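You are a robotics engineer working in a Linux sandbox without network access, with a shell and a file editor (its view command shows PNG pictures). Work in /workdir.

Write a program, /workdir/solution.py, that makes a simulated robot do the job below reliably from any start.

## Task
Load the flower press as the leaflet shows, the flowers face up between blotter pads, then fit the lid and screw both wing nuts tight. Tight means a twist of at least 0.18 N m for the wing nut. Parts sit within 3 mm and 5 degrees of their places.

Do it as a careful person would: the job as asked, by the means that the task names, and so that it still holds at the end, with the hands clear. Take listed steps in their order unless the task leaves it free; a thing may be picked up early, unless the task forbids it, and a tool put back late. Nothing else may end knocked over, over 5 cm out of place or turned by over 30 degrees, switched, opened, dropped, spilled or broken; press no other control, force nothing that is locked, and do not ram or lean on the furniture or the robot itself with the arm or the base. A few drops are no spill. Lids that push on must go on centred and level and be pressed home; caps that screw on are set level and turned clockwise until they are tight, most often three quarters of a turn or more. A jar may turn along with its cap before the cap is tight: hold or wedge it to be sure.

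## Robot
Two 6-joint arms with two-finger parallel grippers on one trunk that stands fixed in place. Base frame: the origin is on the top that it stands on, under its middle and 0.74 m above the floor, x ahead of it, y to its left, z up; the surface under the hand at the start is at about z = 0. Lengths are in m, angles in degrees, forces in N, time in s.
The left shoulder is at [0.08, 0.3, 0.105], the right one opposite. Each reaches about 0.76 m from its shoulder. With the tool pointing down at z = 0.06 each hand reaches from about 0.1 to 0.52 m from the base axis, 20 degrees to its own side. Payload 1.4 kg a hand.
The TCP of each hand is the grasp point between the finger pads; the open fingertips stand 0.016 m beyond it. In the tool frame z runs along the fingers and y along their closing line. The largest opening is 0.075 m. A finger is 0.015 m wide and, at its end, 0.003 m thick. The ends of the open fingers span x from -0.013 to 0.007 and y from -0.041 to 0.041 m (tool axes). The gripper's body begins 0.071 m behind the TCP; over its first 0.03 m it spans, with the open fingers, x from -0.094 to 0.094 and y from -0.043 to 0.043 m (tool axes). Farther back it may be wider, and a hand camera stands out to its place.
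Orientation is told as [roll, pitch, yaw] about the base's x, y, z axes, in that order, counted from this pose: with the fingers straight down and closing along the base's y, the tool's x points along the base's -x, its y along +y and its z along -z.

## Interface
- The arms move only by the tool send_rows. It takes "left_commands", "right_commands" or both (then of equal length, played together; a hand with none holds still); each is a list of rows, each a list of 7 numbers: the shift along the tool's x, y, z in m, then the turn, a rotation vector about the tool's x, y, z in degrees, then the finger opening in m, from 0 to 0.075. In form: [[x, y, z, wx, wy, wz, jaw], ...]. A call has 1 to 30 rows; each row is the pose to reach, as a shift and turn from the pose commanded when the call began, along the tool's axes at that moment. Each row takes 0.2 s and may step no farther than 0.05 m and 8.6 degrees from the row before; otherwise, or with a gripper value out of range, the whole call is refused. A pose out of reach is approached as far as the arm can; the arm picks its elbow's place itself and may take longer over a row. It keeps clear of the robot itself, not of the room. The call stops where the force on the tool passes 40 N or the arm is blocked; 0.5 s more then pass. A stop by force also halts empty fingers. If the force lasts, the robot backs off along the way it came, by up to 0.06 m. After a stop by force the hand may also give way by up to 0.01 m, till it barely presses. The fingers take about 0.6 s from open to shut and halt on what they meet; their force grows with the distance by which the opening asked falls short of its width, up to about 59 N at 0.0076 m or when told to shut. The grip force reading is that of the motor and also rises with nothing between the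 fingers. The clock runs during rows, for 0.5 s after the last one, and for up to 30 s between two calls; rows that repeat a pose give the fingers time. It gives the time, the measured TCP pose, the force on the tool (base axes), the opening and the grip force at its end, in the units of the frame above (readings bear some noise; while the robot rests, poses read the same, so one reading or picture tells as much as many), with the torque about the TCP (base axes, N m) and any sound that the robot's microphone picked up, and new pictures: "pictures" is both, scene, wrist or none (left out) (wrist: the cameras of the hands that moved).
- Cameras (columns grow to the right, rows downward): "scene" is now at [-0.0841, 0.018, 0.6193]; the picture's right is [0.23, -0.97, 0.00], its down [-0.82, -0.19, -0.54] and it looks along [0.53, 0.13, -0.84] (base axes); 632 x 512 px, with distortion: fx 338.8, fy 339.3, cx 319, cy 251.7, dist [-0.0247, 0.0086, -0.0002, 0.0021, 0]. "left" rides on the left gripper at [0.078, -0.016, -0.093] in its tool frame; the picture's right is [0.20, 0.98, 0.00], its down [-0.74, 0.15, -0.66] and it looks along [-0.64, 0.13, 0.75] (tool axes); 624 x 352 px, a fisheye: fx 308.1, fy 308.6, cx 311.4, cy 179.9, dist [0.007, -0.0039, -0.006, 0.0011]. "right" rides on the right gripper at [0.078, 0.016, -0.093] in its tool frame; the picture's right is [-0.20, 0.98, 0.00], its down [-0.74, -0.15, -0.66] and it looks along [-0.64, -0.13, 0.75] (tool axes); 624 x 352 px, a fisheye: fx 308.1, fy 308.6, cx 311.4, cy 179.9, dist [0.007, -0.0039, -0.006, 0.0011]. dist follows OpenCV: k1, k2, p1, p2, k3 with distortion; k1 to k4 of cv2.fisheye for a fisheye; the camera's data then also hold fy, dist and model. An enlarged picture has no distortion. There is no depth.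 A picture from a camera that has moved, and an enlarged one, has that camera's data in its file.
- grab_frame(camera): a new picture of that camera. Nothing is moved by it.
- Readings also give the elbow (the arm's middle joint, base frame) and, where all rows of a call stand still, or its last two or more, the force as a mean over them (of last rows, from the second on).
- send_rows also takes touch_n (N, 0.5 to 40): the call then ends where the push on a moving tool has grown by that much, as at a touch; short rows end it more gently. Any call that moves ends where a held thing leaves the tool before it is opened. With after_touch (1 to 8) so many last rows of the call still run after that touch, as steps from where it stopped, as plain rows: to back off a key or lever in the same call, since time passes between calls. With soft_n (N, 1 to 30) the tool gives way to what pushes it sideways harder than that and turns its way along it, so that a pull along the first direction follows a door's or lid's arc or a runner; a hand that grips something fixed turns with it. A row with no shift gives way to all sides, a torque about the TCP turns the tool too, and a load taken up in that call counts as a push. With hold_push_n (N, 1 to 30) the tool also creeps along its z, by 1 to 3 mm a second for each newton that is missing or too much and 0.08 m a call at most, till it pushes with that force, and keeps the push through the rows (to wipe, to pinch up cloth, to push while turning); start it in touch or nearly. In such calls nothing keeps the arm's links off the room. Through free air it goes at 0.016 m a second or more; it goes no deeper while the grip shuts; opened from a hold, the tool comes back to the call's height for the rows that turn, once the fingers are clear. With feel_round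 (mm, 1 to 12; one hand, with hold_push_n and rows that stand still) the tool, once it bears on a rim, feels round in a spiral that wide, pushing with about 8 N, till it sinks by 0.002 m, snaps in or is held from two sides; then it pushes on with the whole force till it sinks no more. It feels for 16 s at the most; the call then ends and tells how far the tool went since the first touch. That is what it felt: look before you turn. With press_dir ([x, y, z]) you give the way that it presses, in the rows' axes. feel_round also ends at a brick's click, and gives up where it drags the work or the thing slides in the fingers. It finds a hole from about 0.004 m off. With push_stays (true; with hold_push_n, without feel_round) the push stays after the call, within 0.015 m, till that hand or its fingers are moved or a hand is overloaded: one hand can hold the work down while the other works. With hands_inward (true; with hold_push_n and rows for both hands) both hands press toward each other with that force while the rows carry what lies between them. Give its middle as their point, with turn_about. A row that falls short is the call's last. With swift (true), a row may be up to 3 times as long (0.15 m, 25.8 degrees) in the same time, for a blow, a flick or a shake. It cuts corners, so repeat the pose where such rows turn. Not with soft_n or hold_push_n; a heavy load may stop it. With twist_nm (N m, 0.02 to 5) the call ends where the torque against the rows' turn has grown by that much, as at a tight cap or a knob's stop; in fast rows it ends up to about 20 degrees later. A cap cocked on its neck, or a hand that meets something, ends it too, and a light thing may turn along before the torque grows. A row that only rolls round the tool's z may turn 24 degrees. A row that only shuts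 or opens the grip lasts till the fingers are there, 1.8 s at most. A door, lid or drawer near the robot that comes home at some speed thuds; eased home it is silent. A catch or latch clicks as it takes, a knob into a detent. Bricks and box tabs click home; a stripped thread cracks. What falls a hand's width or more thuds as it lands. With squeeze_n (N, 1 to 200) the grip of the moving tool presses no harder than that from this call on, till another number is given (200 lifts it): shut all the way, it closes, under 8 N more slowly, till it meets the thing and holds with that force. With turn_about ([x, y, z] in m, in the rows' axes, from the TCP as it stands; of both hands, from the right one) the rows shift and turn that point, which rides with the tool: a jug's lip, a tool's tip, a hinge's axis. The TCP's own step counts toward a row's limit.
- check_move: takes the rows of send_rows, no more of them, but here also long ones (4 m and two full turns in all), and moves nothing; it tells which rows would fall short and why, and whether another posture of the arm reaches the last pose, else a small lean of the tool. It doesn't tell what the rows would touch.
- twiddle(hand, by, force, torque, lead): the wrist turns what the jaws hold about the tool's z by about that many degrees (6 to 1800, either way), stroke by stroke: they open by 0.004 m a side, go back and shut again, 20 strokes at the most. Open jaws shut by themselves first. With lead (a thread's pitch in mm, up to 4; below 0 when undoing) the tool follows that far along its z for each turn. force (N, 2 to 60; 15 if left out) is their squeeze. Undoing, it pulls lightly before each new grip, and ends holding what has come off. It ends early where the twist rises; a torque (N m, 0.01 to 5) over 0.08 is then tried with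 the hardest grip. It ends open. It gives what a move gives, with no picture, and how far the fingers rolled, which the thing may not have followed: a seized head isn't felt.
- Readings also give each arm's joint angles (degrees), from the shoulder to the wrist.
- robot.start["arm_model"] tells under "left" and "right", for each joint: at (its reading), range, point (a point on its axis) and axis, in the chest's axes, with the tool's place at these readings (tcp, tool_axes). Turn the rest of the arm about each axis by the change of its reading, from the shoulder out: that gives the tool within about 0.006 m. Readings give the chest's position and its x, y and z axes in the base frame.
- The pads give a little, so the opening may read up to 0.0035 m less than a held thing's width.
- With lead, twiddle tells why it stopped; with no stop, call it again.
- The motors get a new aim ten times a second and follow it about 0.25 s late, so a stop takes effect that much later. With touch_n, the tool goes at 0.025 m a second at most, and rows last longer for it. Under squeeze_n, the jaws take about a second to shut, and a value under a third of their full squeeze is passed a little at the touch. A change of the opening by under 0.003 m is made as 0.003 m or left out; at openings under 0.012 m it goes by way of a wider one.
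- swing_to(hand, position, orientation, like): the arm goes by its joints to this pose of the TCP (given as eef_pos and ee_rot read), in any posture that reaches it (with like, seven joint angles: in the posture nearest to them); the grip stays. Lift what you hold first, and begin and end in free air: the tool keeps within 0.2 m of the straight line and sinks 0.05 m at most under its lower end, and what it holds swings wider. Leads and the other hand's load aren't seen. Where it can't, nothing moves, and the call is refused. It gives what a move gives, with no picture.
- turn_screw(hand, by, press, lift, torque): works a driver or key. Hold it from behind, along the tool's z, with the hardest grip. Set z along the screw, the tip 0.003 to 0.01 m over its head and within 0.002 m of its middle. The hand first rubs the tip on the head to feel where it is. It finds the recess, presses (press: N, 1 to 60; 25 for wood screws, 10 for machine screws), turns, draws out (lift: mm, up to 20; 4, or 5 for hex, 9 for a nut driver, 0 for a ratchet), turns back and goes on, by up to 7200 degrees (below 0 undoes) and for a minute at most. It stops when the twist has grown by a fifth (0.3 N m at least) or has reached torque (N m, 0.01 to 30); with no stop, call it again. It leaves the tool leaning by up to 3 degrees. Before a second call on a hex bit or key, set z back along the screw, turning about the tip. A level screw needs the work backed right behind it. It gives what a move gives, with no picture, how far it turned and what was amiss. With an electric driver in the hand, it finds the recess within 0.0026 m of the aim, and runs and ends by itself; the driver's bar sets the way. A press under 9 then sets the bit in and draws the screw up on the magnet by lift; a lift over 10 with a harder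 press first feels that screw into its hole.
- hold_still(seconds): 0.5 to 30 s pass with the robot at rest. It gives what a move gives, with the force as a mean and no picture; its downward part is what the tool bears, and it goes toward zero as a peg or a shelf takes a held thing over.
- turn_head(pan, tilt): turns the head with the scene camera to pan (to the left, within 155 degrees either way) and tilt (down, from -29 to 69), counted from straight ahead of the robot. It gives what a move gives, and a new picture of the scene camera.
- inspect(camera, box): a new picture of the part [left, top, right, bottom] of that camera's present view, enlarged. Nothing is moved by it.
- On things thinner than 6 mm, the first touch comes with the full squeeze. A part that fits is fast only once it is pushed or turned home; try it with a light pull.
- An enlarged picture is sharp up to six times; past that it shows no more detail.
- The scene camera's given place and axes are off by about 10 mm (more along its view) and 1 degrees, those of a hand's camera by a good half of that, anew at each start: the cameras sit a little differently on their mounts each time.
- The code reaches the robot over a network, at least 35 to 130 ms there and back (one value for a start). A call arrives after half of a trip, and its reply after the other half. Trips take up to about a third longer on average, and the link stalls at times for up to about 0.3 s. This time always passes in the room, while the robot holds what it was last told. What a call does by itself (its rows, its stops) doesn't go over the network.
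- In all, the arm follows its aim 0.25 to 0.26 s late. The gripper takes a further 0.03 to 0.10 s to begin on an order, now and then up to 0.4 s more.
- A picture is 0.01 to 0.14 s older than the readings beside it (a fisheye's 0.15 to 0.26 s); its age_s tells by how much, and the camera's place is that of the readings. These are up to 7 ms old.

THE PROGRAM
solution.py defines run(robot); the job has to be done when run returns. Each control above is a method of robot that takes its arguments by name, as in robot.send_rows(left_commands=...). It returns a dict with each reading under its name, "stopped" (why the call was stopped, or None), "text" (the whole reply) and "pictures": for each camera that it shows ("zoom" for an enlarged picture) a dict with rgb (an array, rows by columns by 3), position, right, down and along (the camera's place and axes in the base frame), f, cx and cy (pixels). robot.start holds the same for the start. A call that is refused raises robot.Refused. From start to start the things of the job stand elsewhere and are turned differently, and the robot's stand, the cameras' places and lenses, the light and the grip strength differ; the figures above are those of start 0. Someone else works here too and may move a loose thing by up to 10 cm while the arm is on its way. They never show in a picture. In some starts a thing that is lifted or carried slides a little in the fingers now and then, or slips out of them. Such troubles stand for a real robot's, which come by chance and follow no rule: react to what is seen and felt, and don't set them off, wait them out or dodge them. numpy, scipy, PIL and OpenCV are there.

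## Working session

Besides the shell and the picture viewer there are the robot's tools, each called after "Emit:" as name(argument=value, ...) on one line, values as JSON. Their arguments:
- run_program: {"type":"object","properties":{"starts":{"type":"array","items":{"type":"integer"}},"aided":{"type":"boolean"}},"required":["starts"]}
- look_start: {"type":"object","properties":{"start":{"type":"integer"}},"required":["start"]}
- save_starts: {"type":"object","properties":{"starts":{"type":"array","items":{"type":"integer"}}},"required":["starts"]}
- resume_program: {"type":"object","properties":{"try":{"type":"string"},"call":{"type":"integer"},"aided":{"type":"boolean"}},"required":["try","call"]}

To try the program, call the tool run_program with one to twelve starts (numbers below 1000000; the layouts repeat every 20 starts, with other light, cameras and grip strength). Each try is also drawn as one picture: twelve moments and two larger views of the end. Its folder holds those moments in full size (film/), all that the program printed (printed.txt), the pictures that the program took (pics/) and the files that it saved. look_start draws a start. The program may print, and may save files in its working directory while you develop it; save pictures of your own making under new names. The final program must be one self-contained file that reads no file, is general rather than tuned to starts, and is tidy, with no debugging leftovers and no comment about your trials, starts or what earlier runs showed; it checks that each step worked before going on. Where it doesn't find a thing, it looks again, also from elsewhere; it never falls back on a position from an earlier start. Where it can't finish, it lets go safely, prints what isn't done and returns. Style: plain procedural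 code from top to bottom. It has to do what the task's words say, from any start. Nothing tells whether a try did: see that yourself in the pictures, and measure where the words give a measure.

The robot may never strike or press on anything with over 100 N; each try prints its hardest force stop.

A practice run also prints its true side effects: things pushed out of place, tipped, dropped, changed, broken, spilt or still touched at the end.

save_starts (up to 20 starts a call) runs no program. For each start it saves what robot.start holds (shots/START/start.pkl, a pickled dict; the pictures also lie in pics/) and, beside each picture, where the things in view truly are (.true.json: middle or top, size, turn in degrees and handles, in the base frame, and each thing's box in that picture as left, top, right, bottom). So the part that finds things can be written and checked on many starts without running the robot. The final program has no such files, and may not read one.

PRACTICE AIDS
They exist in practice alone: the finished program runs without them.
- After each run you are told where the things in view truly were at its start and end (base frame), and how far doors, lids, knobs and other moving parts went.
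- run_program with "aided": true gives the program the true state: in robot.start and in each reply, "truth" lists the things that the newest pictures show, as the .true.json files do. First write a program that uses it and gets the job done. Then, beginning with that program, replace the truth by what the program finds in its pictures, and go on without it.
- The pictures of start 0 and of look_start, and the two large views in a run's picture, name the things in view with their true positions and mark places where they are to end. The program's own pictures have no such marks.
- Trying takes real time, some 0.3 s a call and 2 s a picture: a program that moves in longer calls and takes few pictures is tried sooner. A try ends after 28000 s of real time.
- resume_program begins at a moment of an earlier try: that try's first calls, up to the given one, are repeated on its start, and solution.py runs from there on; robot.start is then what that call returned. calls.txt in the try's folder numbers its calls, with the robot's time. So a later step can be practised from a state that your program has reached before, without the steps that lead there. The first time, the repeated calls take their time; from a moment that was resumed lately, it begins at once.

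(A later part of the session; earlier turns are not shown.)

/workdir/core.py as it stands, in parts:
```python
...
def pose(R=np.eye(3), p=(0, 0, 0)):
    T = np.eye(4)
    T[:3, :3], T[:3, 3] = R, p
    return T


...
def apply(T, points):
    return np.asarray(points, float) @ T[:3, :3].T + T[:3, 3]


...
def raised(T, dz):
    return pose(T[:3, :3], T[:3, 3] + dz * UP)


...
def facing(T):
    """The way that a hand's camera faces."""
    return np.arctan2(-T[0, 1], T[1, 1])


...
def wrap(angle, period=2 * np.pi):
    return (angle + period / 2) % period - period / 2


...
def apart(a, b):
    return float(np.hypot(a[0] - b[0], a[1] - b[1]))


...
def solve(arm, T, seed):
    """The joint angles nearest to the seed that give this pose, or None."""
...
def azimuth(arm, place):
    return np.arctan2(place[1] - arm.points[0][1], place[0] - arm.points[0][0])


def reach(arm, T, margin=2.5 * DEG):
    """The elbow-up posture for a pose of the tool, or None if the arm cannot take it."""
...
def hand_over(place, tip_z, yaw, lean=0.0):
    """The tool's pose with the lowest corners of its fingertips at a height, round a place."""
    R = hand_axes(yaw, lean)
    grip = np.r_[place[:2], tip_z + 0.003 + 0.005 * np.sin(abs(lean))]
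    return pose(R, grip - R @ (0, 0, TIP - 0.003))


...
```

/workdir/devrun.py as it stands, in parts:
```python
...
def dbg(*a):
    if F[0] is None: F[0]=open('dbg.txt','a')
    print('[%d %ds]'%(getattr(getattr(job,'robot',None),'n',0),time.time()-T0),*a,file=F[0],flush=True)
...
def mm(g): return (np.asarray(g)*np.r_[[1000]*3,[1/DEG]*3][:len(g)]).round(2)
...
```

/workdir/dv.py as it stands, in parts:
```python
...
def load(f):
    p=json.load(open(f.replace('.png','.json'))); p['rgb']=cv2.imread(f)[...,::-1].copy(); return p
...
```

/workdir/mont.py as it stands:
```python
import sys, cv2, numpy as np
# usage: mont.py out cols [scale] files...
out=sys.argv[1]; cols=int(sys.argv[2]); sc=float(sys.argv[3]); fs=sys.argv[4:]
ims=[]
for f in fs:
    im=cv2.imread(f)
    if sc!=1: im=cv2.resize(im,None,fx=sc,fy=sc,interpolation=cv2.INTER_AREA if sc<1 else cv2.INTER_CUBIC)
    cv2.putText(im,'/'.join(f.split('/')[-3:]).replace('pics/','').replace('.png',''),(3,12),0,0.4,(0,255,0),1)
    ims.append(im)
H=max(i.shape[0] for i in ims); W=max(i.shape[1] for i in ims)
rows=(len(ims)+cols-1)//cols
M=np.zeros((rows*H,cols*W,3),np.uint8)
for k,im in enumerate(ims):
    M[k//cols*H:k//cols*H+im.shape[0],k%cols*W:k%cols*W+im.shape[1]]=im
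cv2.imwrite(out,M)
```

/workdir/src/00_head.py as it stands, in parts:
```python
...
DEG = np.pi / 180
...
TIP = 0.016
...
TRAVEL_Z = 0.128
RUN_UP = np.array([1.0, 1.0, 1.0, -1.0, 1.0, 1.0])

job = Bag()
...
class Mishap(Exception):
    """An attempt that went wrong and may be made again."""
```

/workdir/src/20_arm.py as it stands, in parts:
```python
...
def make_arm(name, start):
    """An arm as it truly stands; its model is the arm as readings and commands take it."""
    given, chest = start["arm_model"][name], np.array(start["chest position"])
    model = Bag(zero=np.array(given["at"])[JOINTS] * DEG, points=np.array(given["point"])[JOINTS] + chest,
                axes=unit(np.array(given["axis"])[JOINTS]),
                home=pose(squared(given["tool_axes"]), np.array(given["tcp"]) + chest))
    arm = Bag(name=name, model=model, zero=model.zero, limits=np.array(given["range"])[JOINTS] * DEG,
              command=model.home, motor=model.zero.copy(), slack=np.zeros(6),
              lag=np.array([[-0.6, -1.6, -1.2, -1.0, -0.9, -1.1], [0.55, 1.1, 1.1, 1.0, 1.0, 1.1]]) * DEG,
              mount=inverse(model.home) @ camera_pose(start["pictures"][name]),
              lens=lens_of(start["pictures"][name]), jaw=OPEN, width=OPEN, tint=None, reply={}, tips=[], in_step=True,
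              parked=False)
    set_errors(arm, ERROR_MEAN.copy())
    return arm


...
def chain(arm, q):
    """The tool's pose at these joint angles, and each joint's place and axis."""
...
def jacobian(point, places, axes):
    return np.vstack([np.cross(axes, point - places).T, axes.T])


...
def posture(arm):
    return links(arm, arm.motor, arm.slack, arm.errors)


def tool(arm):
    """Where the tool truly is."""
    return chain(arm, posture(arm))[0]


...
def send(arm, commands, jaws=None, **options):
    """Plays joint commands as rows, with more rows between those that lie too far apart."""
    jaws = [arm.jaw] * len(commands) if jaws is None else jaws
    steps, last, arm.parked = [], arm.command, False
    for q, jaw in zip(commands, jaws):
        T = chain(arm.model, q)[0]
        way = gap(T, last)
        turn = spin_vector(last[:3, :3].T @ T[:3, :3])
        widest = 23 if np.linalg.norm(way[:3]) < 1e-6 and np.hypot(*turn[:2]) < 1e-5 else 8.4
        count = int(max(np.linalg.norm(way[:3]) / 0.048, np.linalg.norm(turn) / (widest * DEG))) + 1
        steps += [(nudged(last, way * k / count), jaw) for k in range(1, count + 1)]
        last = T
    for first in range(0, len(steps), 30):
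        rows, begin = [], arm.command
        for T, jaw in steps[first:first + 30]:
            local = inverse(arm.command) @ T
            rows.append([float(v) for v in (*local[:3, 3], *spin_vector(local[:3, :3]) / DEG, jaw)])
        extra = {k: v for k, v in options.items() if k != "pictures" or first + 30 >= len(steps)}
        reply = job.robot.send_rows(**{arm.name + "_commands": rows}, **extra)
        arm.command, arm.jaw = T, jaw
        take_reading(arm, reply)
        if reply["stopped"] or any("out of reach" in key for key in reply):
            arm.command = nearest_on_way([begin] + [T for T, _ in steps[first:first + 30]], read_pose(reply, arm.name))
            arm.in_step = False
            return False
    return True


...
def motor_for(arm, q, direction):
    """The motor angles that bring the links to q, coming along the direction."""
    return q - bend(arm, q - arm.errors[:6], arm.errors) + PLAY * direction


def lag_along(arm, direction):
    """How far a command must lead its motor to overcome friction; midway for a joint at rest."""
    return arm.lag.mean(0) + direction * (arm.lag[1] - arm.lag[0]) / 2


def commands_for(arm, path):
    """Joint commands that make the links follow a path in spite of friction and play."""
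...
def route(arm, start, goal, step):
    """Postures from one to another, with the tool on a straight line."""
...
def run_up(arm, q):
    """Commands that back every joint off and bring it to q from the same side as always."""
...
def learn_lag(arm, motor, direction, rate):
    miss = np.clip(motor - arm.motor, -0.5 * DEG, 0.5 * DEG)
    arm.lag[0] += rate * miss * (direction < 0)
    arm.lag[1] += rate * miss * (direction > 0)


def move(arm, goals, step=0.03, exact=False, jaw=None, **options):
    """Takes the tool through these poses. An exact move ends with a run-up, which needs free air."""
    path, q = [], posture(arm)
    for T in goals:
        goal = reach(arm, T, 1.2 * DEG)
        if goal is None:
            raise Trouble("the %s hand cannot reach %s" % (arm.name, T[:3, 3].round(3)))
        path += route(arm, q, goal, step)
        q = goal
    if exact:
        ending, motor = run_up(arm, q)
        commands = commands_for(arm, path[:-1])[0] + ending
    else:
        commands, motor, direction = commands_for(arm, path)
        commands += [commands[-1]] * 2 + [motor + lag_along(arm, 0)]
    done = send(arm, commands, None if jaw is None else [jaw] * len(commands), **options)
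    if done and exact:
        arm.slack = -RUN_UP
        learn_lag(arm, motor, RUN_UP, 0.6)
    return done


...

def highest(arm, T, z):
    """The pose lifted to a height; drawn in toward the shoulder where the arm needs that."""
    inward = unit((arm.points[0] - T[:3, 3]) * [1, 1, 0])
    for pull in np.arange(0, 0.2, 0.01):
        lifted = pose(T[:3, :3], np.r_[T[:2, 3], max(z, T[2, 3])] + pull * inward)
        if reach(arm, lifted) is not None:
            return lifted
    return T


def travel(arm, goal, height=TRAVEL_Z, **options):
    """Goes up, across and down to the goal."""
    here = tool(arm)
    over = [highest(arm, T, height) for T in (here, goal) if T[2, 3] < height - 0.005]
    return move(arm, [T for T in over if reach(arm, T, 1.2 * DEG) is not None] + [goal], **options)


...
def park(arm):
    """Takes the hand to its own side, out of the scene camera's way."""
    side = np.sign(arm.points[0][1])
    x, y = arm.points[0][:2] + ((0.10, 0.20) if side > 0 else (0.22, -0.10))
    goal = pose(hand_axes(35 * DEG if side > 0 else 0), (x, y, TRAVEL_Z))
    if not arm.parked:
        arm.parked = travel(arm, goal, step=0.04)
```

View /workdir/tmp/a.png

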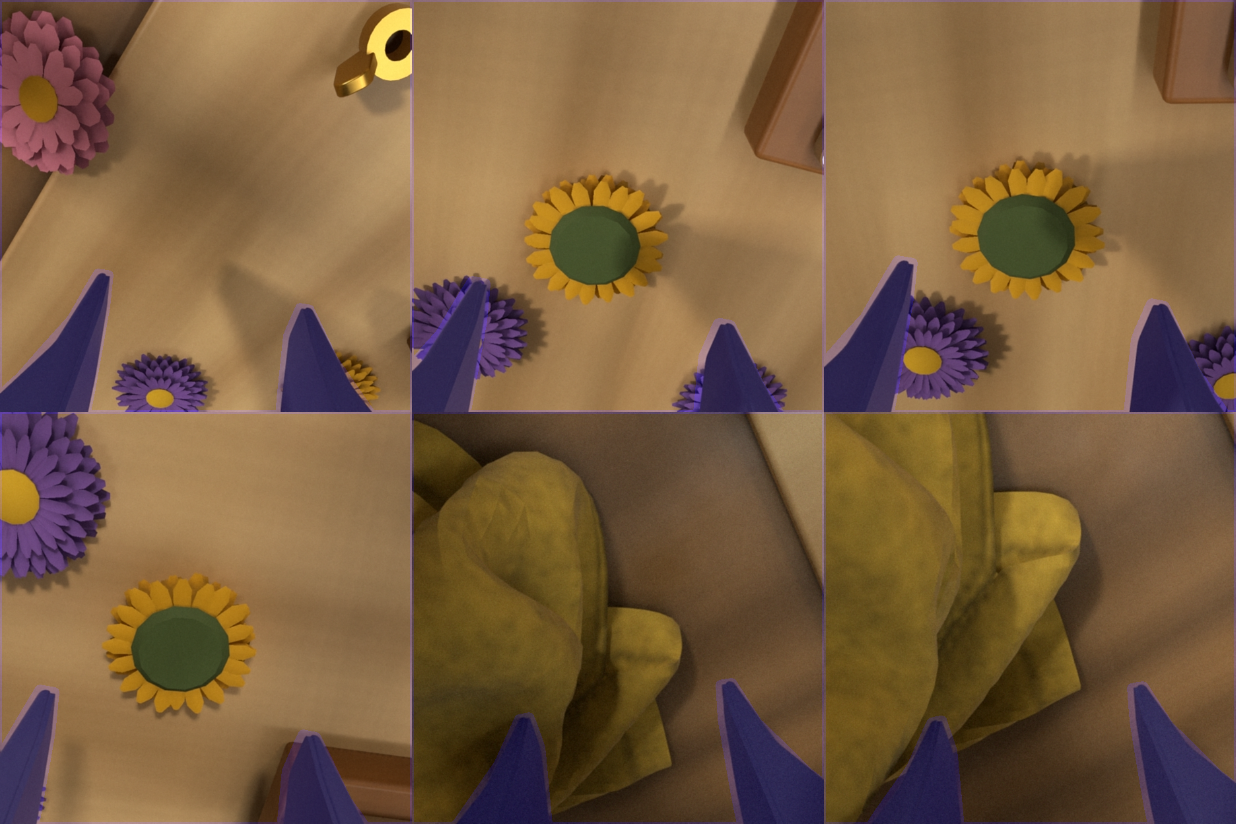

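```bash
cd /workdir && python3 - <<'E'
from devrun import *
for s in (0,4,6,11):
    n,st=pickle.load(open('runs/013_start%d/ck_cal.pkl'%s,'rb'))
    print(s,n,[(m.kind,m.T[:2,3].round(3).tolist()) for m in st['marks']])
E
sed -n 311,330p runs/013_start4/calls.txt | cut -c1-100; python3 mont.py tmp/a.png 4 0.5 runs/013_start4/pics/{356,357,358,359,360,361,362,363,364,365,367,368,369,370,373,374}_*.png
```

```text
0 38 [('lid', [0.442, 0.119]), ('base', [0.33, 0.119]), ('pad', [0.363, 0.359]), ('pad', [0.279, 0.36])]
4 38 [('lid', [0.416, 0.121]), ('base', [0.319, 0.126]), ('pad', [0.35, 0.366]), ('pad', [0.266, 0.366])]
6 37 [('lid', [0.494, 0.167]), ('base', [0.377, 0.139]), ('pad', [0.332, 0.409])]
11 38 [('lid', [0.447, 0.123]), ('base', [0.335, 0.123]), ('pad', [0.366, 0.363]), ('pad', [0.45, 0.364])]
311 727.7 s send_rows
312 727.8 s inspect
313 727.9 s inspect
314 728.4 s inspect
315 728.5 s inspect
316 728.7 s inspect
317 728.9 s inspect
318 729.0 s inspect
319 729.1 s inspect
320 735.2 s send_rows
321 735.3 s inspect
322 735.8 s inspect
323 736.0 s inspect
324 736.1 s inspect
325 736.2 s inspect
326 736.4 s inspect
327 736.5 s inspect
328 736.7 s inspect[ WARN:0@0.045] global loadsave.cpp:275 findDecoder imread_('runs/013_start4/pics/357_*.png'): can't open/read file: check file path/integrity
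Traceback (most recent call last):
  File "/workdir/mont.py", line 7, in <module>
    if sc!=1: im=cv2.resize(im,None,fx=sc,fy=sc,interpolation=cv2.INTER_AREA if sc<1 else cv2.INTER_CUBIC)
                 ~~~~~~~~~~^^^^^^^^^^^^^^^^^^^^^^^^^^^^^^^^^^^^^^^^^^^^^^^^^^^^^^^^^^^^^^^^^^^^^^^^^^^^^^^
cv2.error: OpenCV(4.12.0) /io/opencv/modules/imgproc/src/resize.cpp:4208: error: (-215:Assertion failed) !ssize.empty() in function 'resize'
```

View /workdir/tmp/a.png

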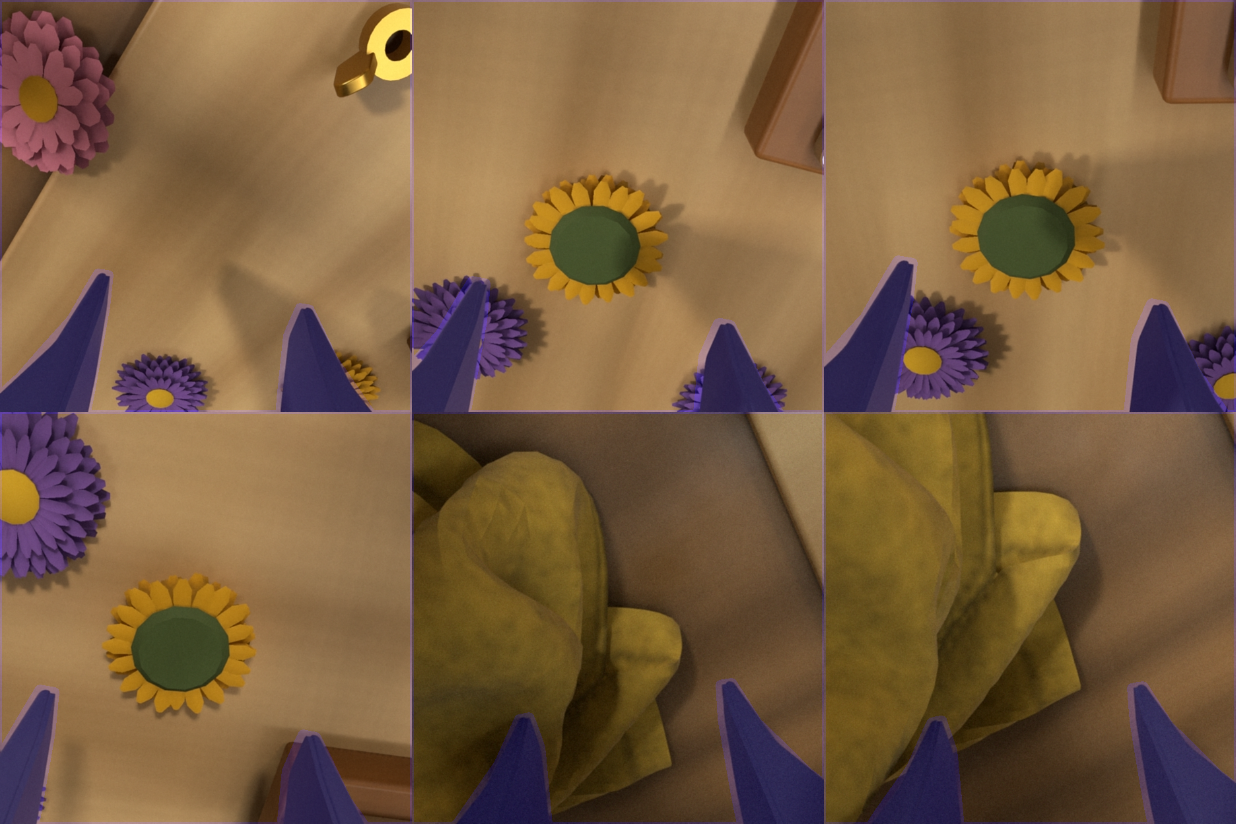

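```bash
cd /workdir && python3 mont.py tmp/a.png 4 0.5 $(ls runs/013_start4/pics/*zoom.png | tail -16)
```

```text
(no output)
```

View /workdir/tmp/a.png

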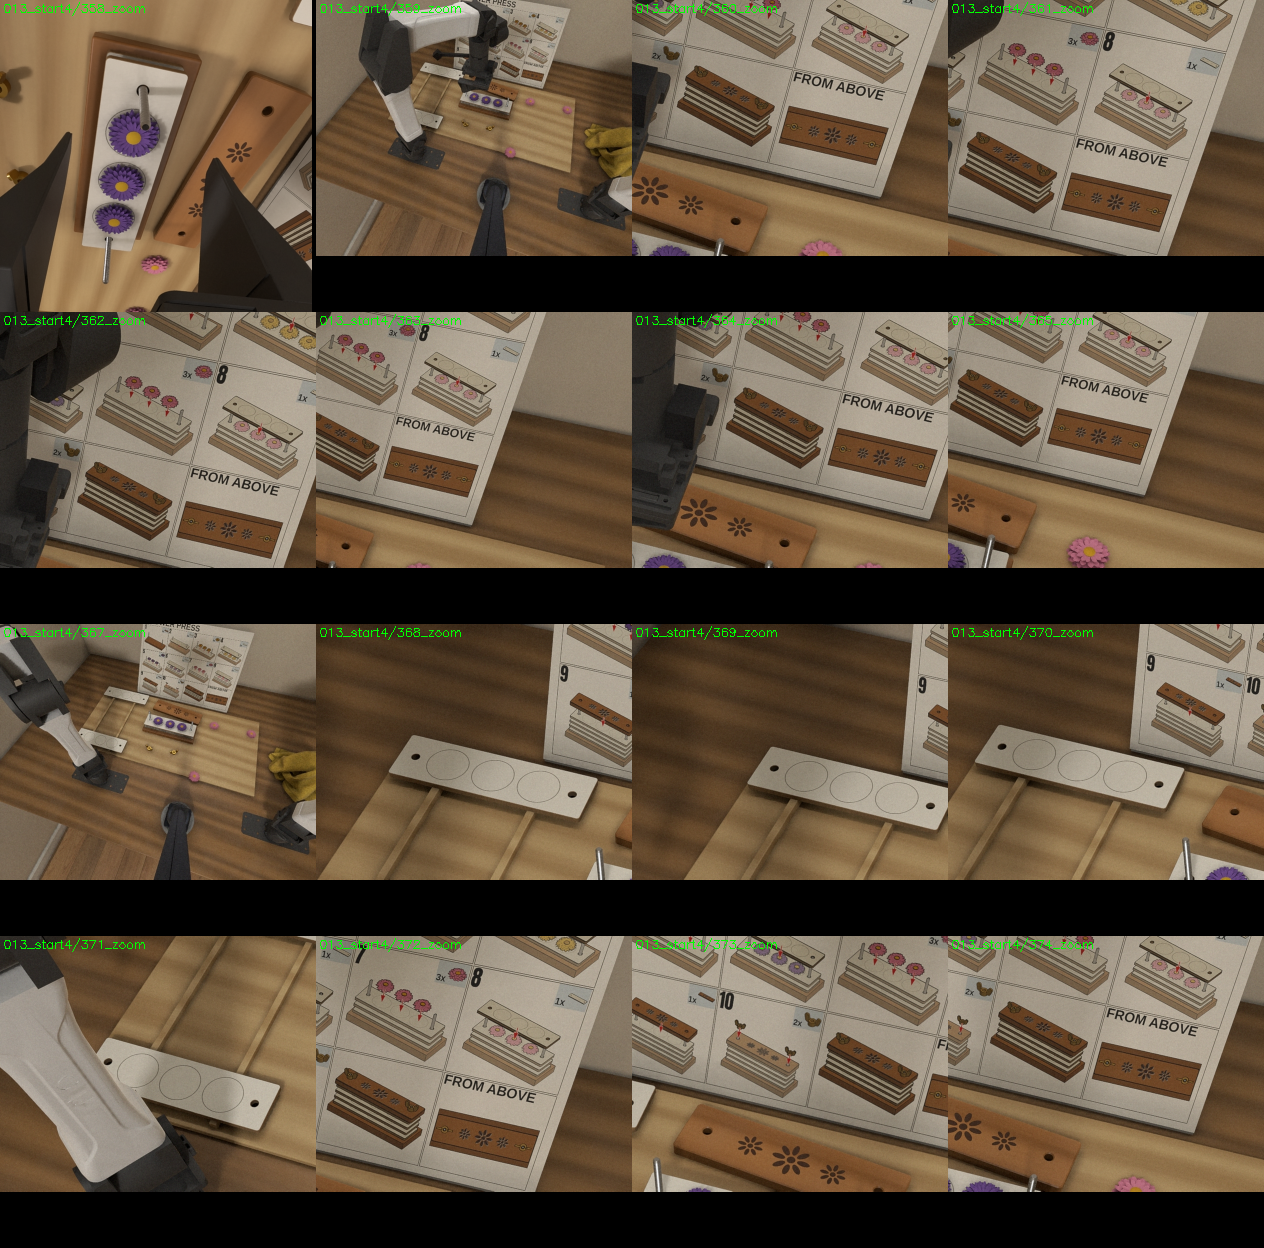

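```bash
cd /workdir && python3 - <<'E'
from devrun import *
for s in (4,0):
    n,st=pickle.load(open('runs/013_start%d/ck_cal.pkl'%s,'rb')); vars(job).update(st)
    arm=job.left
    print(arm.points[0],(arm.limits/DEG).round(0).tolist(),(arm.errors[:6]/DEG).round(1))
    x0=[m.T[0,3] for m in job.marks if m.kind=='pad']; p=np.array([min(x0)-.084,job.marks[2].T[1,3]])
    for yaw in(-90,90):
      for dy in (0,.015,.03):
        for dz in(0,.04,.11):
            T=hand_over(p+(0,dy),.0145+dz,yaw*DEG)
            wrist,cam=apply(T,[WRIST,(0.1,0,-0.09)]); way=azimuth(arm,wrist); sense=np.sign(arm.axes[[0,5],2])
            q=solve(arm,T,np.array([way*sense[0],.3,1.5,1.3,np.pi/2,wrap(facing(T)-way)*sense[1]]))
            print(yaw,dy,dz,'%.3f %.3f'%(apart(wrist,arm.points[0]),apart(cam,arm.points[0])),None if q is None else ((q-arm.errors[:6])/DEG).round(0),reach(arm,T,4*DEG) is not None)
E
```

```text
[0.0718 0.3053 0.0603] [[-148.0, 173.0], [-88.0, 118.0], [2.0, 175.0], [-88.0, 88.0], [2.0, 178.0], [-118.0, 118.0]] [-0.1  0.4  0.5  4.2 -0.1 -2.5]
-90 0 0 0.112 0.195 [ -9. -35. 149.  62.  90. -96.] False
-90 0 0.04 0.112 0.195 [ -9. -36. 141.  72.  90. -96.] False
-90 0 0.11 0.112 0.195 [ -9. -34. 124.  87.  90. -96.] False
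-90 0.015 0 0.115 0.208 [ -16.  -34.  149.   61.   90. -103.] False
-90 0.015 0.04 0.115 0.208 [ -16.  -36.  140.   71.   90. -103.] False
-90 0.015 0.11 0.115 0.208 [ -16.  -34.  124.   86.   90. -103.] False
-90 0.03 0 0.120 0.220 [ -23.  -33.  148.   61.   90. -110.] False
-90 0.03 0.04 0.120 0.220 [ -23.  -34.  140.   70.   90. -110.] False
-90 0.03 0.11 0.120 0.220 [ -22.  -32.  123.   85.   90. -110.] False
90 0 0 0.153 0.117 [-43. -24. 144.  56.  91.  50.] False
90 0 0.04 0.153 0.117 [-43. -26. 136.  66.  91.  50.] False
90 0 0.11 0.153 0.117 [-43. -25. 120.  82.  91.  50.] False
90 0.015 0 0.163 0.113 [-47. -21. 142.  54.  91.  46.] True
90 0.015 0.04 0.163 0.113 [-47. -23. 134.  65.  91.  46.] True
90 0.015 0.11 0.163 0.113 [-46. -23. 118.  81.  91.  46.] True
90 0.03 0 0.175 0.111 [-50. -18. 141.  53.  91.  42.] True
90 0.03 0.04 0.175 0.111 [-50. -20. 133.  64.  91.  43.] True
90 0.03 0.11 0.175 0.111 [-50. -21. 117.  80.  91.  43.] True
[0.0574 0.3015 0.063 ] [[-148.0, 173.0], [-88.0, 118.0], [2.0, 175.0], [-88.0, 88.0], [2.0, 178.0], [-118.0, 118.0]] [ 0.2  0.2  0.1 -1.5 -0.9 -1.6]
-90 0 0 0.138 0.210 [ -6. -28. 147.  63.  91. -94.] False
-90 0 0.04 0.138 0.210 [ -6. -30. 139.  73.  91. -94.] False
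-90 0 0.11 0.138 0.210 [ -6. -29. 122.  88.  91. -94.] False
-90 0.015 0 0.141 0.221 [ -12.  -27.  147.   62.   91. -100.] False
-90 0.015 0.04 0.141 0.221 [ -12.  -29.  138.   72.   91. -100.] False
-90 0.015 0.11 0.141 0.221 [ -12.  -28.  122.   88.   91. -100.] False
-90 0.03 0 0.144 0.233 [ -18.  -26.  146.   62.   91. -106.] False
-90 0.03 0.04 0.144 0.233 [ -18.  -28.  138.   72.   91. -106.] False
-90 0.03 0.11 0.144 0.233 [ -18.  -27.  122.   88.   91. -106.] False
90 0 0 0.172 0.144 [-36. -19. 142.  59.  91.  55.] True
90 0 0.04 0.172 0.144 [-36. -21. 134.  69.  91.  55.] True
90 0 0.11 0.172 0.144 [-36. -21. 118.  85.  91.  56.] False
90 0.015 0 0.181 0.140 [-40. -16. 140.  58.  91.  52.] True
90 0.015 0.04 0.181 0.140 [-40. -19. 133.  68.  91.  52.] True
90 0.015 0.11 0.181 0.140 [-40. -19. 117.  84.  91.  52.] False
90 0.03 0 0.191 0.138 [-44. -14. 139.  57.  91.  48.] True
90 0.03 0.04 0.191 0.138 [-44. -17. 131.  67.  91.  48.] True
90 0.03 0.11 0.191 0.138 [-43. -17. 116.  83.  91.  48.] True
```

```bash
cd /workdir && cp -r src tmp/src_v1 && python3 - <<'E'
import re
p='src/20_arm.py'; s=open(p).read()
s=s.replace('''tips=[], in_step=True,
              parked=False)''','''tips=[], in_step=True,
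              parked=False, primed=False)''')
s=s.replace('''    steps, last, arm.parked = [], arm.command, False
    for q, jaw in zip(commands, jaws):
        T = chain(arm.model, q)[0]''','''    steps, last, arm.parked, arm.primed = [], arm.command, False, False
    for q, jaw in zip(commands, jaws):
        T = chain(arm.model, np.clip(q, arm.limits[:, 0] + 0.1 * DEG, arm.limits[:, 1] - 0.1 * DEG))[0]''')
a=s.index('def move(arm'); b=s.index('def highest(')
s=s[:a]+'''def posture_for(arm, T):
    q = reach(arm, T, 1.2 * DEG)
    if q is None:
        raise Mishap("the %s hand cannot reach %s" % (arm.name, T[:3, 3].round(3)))
    return q


def play(arm, commands, jaw=None, **options):
    if not send(arm, commands, None if jaw is None else [jaw] * len(commands), **options):
        raise Mishap(arm.reply["stopped"] or "the %s hand fell short" % arm.name)


def move(arm, goals, step=0.03, exact=False, **options):
    """Takes the tool through these poses. An exact move ends with a run-up, which needs free air."""
    path, q = [], posture(arm)
    for T in goals:
        goal = posture_for(arm, T)
        path += route(arm, q, goal, step)
        q = goal
    if exact:
        ending, motor = run_up(arm, q)
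        play(arm, commands_for(arm, path[:-1])[0] + ending, **options)
        arm.slack, arm.primed = -RUN_UP, True
        learn_lag(arm, motor, RUN_UP, 0.6)
    else:
        commands, motor, direction = commands_for(arm, path)
        play(arm, commands + [commands[-1]] * 2 + [motor + lag_along(arm, 0)], **options)


def above(arm, goal, rise):
    """A pose over the goal from which every joint comes to it the way of the run-up."""
    q = posture_for(arm, goal)
    lead = RUN_UP * (q - posture_for(arm, raised(goal, rise)))
    return chain(arm, q - RUN_UP * np.maximum(lead, LEAD))[0]


def glide(arm, way):
    """Turns the joints on by these angles the way of the run-up, first those that move the tool sideways."""
    way = np.where(way > 0.04 * DEG, way, 0)
    motor, commands = arm.motor, []
    for part in (way * SIDEWAYS, way * ~SIDEWAYS) if way.max() > DEG else (way,):
        motor, last = motor + RUN_UP * part, np.minimum(part, 0.9 * DEG)
        shares = np.linspace(1, 0, int(np.ceil((part - last).max() / DEG)) + 1)[1:]
        shorts = [last + share * (part - last) for share in shares]
        shorts += [np.minimum(last, short * DEG) for short in (0.6, 0.3) if short * DEG < last.max()] + [0, 0, 0]
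        commands += [motor + lag_along(arm, RUN_UP * (part > 0)) - RUN_UP * short for short in shorts]
    play(arm, commands + [motor + lag_along(arm, 0)])
    arm.primed = True
    if np.abs(motor - arm.motor).max() < 0.7 * DEG:
        learn_lag(arm, motor, RUN_UP * (way > 0), 0.4)


def approach(arm, goal, tolerance, rise=0.012, point=(0, 0, TIP), span=0.02):
    """Brings a point that rides with the tool down to its goal; span is the lever on which yaw counts."""
    weights, work, q = np.array([1, 1, 0.7, 0.015, 0.015, span]), pose(p=point), posture_for(arm, goal)
    for attempt in range(5):
        if attempt or not arm.primed or min(RUN_UP * (q - posture(arm))) < -0.05 * DEG:
            lift = goal[2, 3] + rise - tool(arm)[2, 3]
            move(arm, [raised(tool(arm), lift)] * int(lift > 0.004) + [above(arm, goal, rise)], 0.006, exact=True)
        step = RUN_UP * (motor_for(arm, q, RUN_UP) - arm.motor) - SHORT
        for _ in range(6):
            glide(arm, step)
            T, places, axes = chain(arm, posture(arm))
            miss = weights * gap(goal @ work, T @ work)
            dbg("   glide", (step / DEG).round(2), mm(miss / weights))
            if miss[2] < -0.004:
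                raise Mishap("the hand has landed on something")
            if np.linalg.norm(miss) < tolerance:
                return
            J = weights[:, None] * jacobian((T @ work)[:3, 3], places, axes) * RUN_UP
            step = nnls(np.vstack([J, np.diag([0.03, 0.06, 0.06, 0.02, 0.015, 0.005])]), np.r_[miss, np.zeros(6)])[0]
            step[step < 0.045 * DEG] = 0
            if np.linalg.norm(J @ step - miss) > min(0.8 * np.linalg.norm(miss), 1.2 * tolerance):
                break
        if np.linalg.norm(miss) < tolerance * (1.25 + 0.25 * attempt):
            return
    raise Mishap("the hand would not come to its place")


'''+s[b:]
s=s.replace('''    return move(arm, [T for T in over if''','''    move(arm, [T for T in over if''')
s=s.replace('''        arm.parked = travel(arm, goal, step=0.04)''','''        travel(arm, goal, step=0.04)
        arm.parked = True''')
open(p,'w').write(s)
p='src/00_head.py'; s=open(p).read()
s=s.replace('''RUN_UP = np.array([1.0, 1.0, 1.0, -1.0, 1.0, 1.0])
''','''
# Friction and play are mastered by bringing each joint to rest from the same side, the way of RUN_UP.
RUN_UP = np.array([1.0, 1.0, 1.0, -1.0, 1.0, 1.0])
LEAD = np.array([0.7, 0.6, 0.5, 0.5, 0.8, 1.0]) * DEG
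SHORT = np.array([0.03, 0.08, 0.05, 0.05, 0.05, 0.05]) * DEG
SIDEWAYS = np.array([True, False, False, False, True, True])
''')
open(p,'w').write(s)
E
python3 - <<'E'
import sys; sys.path.insert(0,'/workdir')
from devrun import *
n,st=pickle.load(open('runs/013_start0/ck_cal.pkl','rb')); vars(job).update(st)
arm=job.left
for p,z in (((.33,.168),.03),((.33,.072),.03),((.33,.072),.06),((.33,.037),.097),((.33,.203),.097),((.21,0),.01),((.443,.36),.015),((.38,.05),.097)):
    T=hand_over(p,z,-90*DEG); a,b=reach(arm,T),reach(arm,raised(T,.012))
    print(p,z,None if a is None else (a/DEG).round(1),None if b is None else ((a-b)/DEG).round(2))
E
```

```text
(0.33, 0.168) 0.03 [ 32.9  14.6 106.7  59.2  89.6 -57.1] [ 0.02  0.7   1.95 -2.65 -0.    0.02]
(0.33, 0.072) 0.03 [ 44.9  27.4  88.9  64.1  89.5 -45.1] [ 0.02  0.51  2.02 -2.53 -0.    0.02]
(0.33, 0.072) 0.06 [ 44.8  26.3  83.6  70.5  89.5 -45.1] [ 0.02  0.21  2.42 -2.64 -0.    0.02]
(0.33, 0.037) 0.097 [ 48.2  32.6  65.6  82.2  89.5 -41.8] None
(0.33, 0.203) 0.097 [ 27.3   8.4  98.7  73.4  89.6 -62.7] [ 0.01  0.06  2.65 -2.72 -0.    0.01]
(0.21, 0) 0.01 [ 66.   26.4  94.7  59.1  89.4 -24. ] [ 0.02  0.72  1.77 -2.49 -0.    0.02]
(0.443, 0.36) 0.015 [ -2.2  28.4  91.3  61.   89.9 -92.2] [ 0.    0.65  1.84 -2.49 -0.    0.  ]
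(0.38, 0.05) 0.097 None None
```

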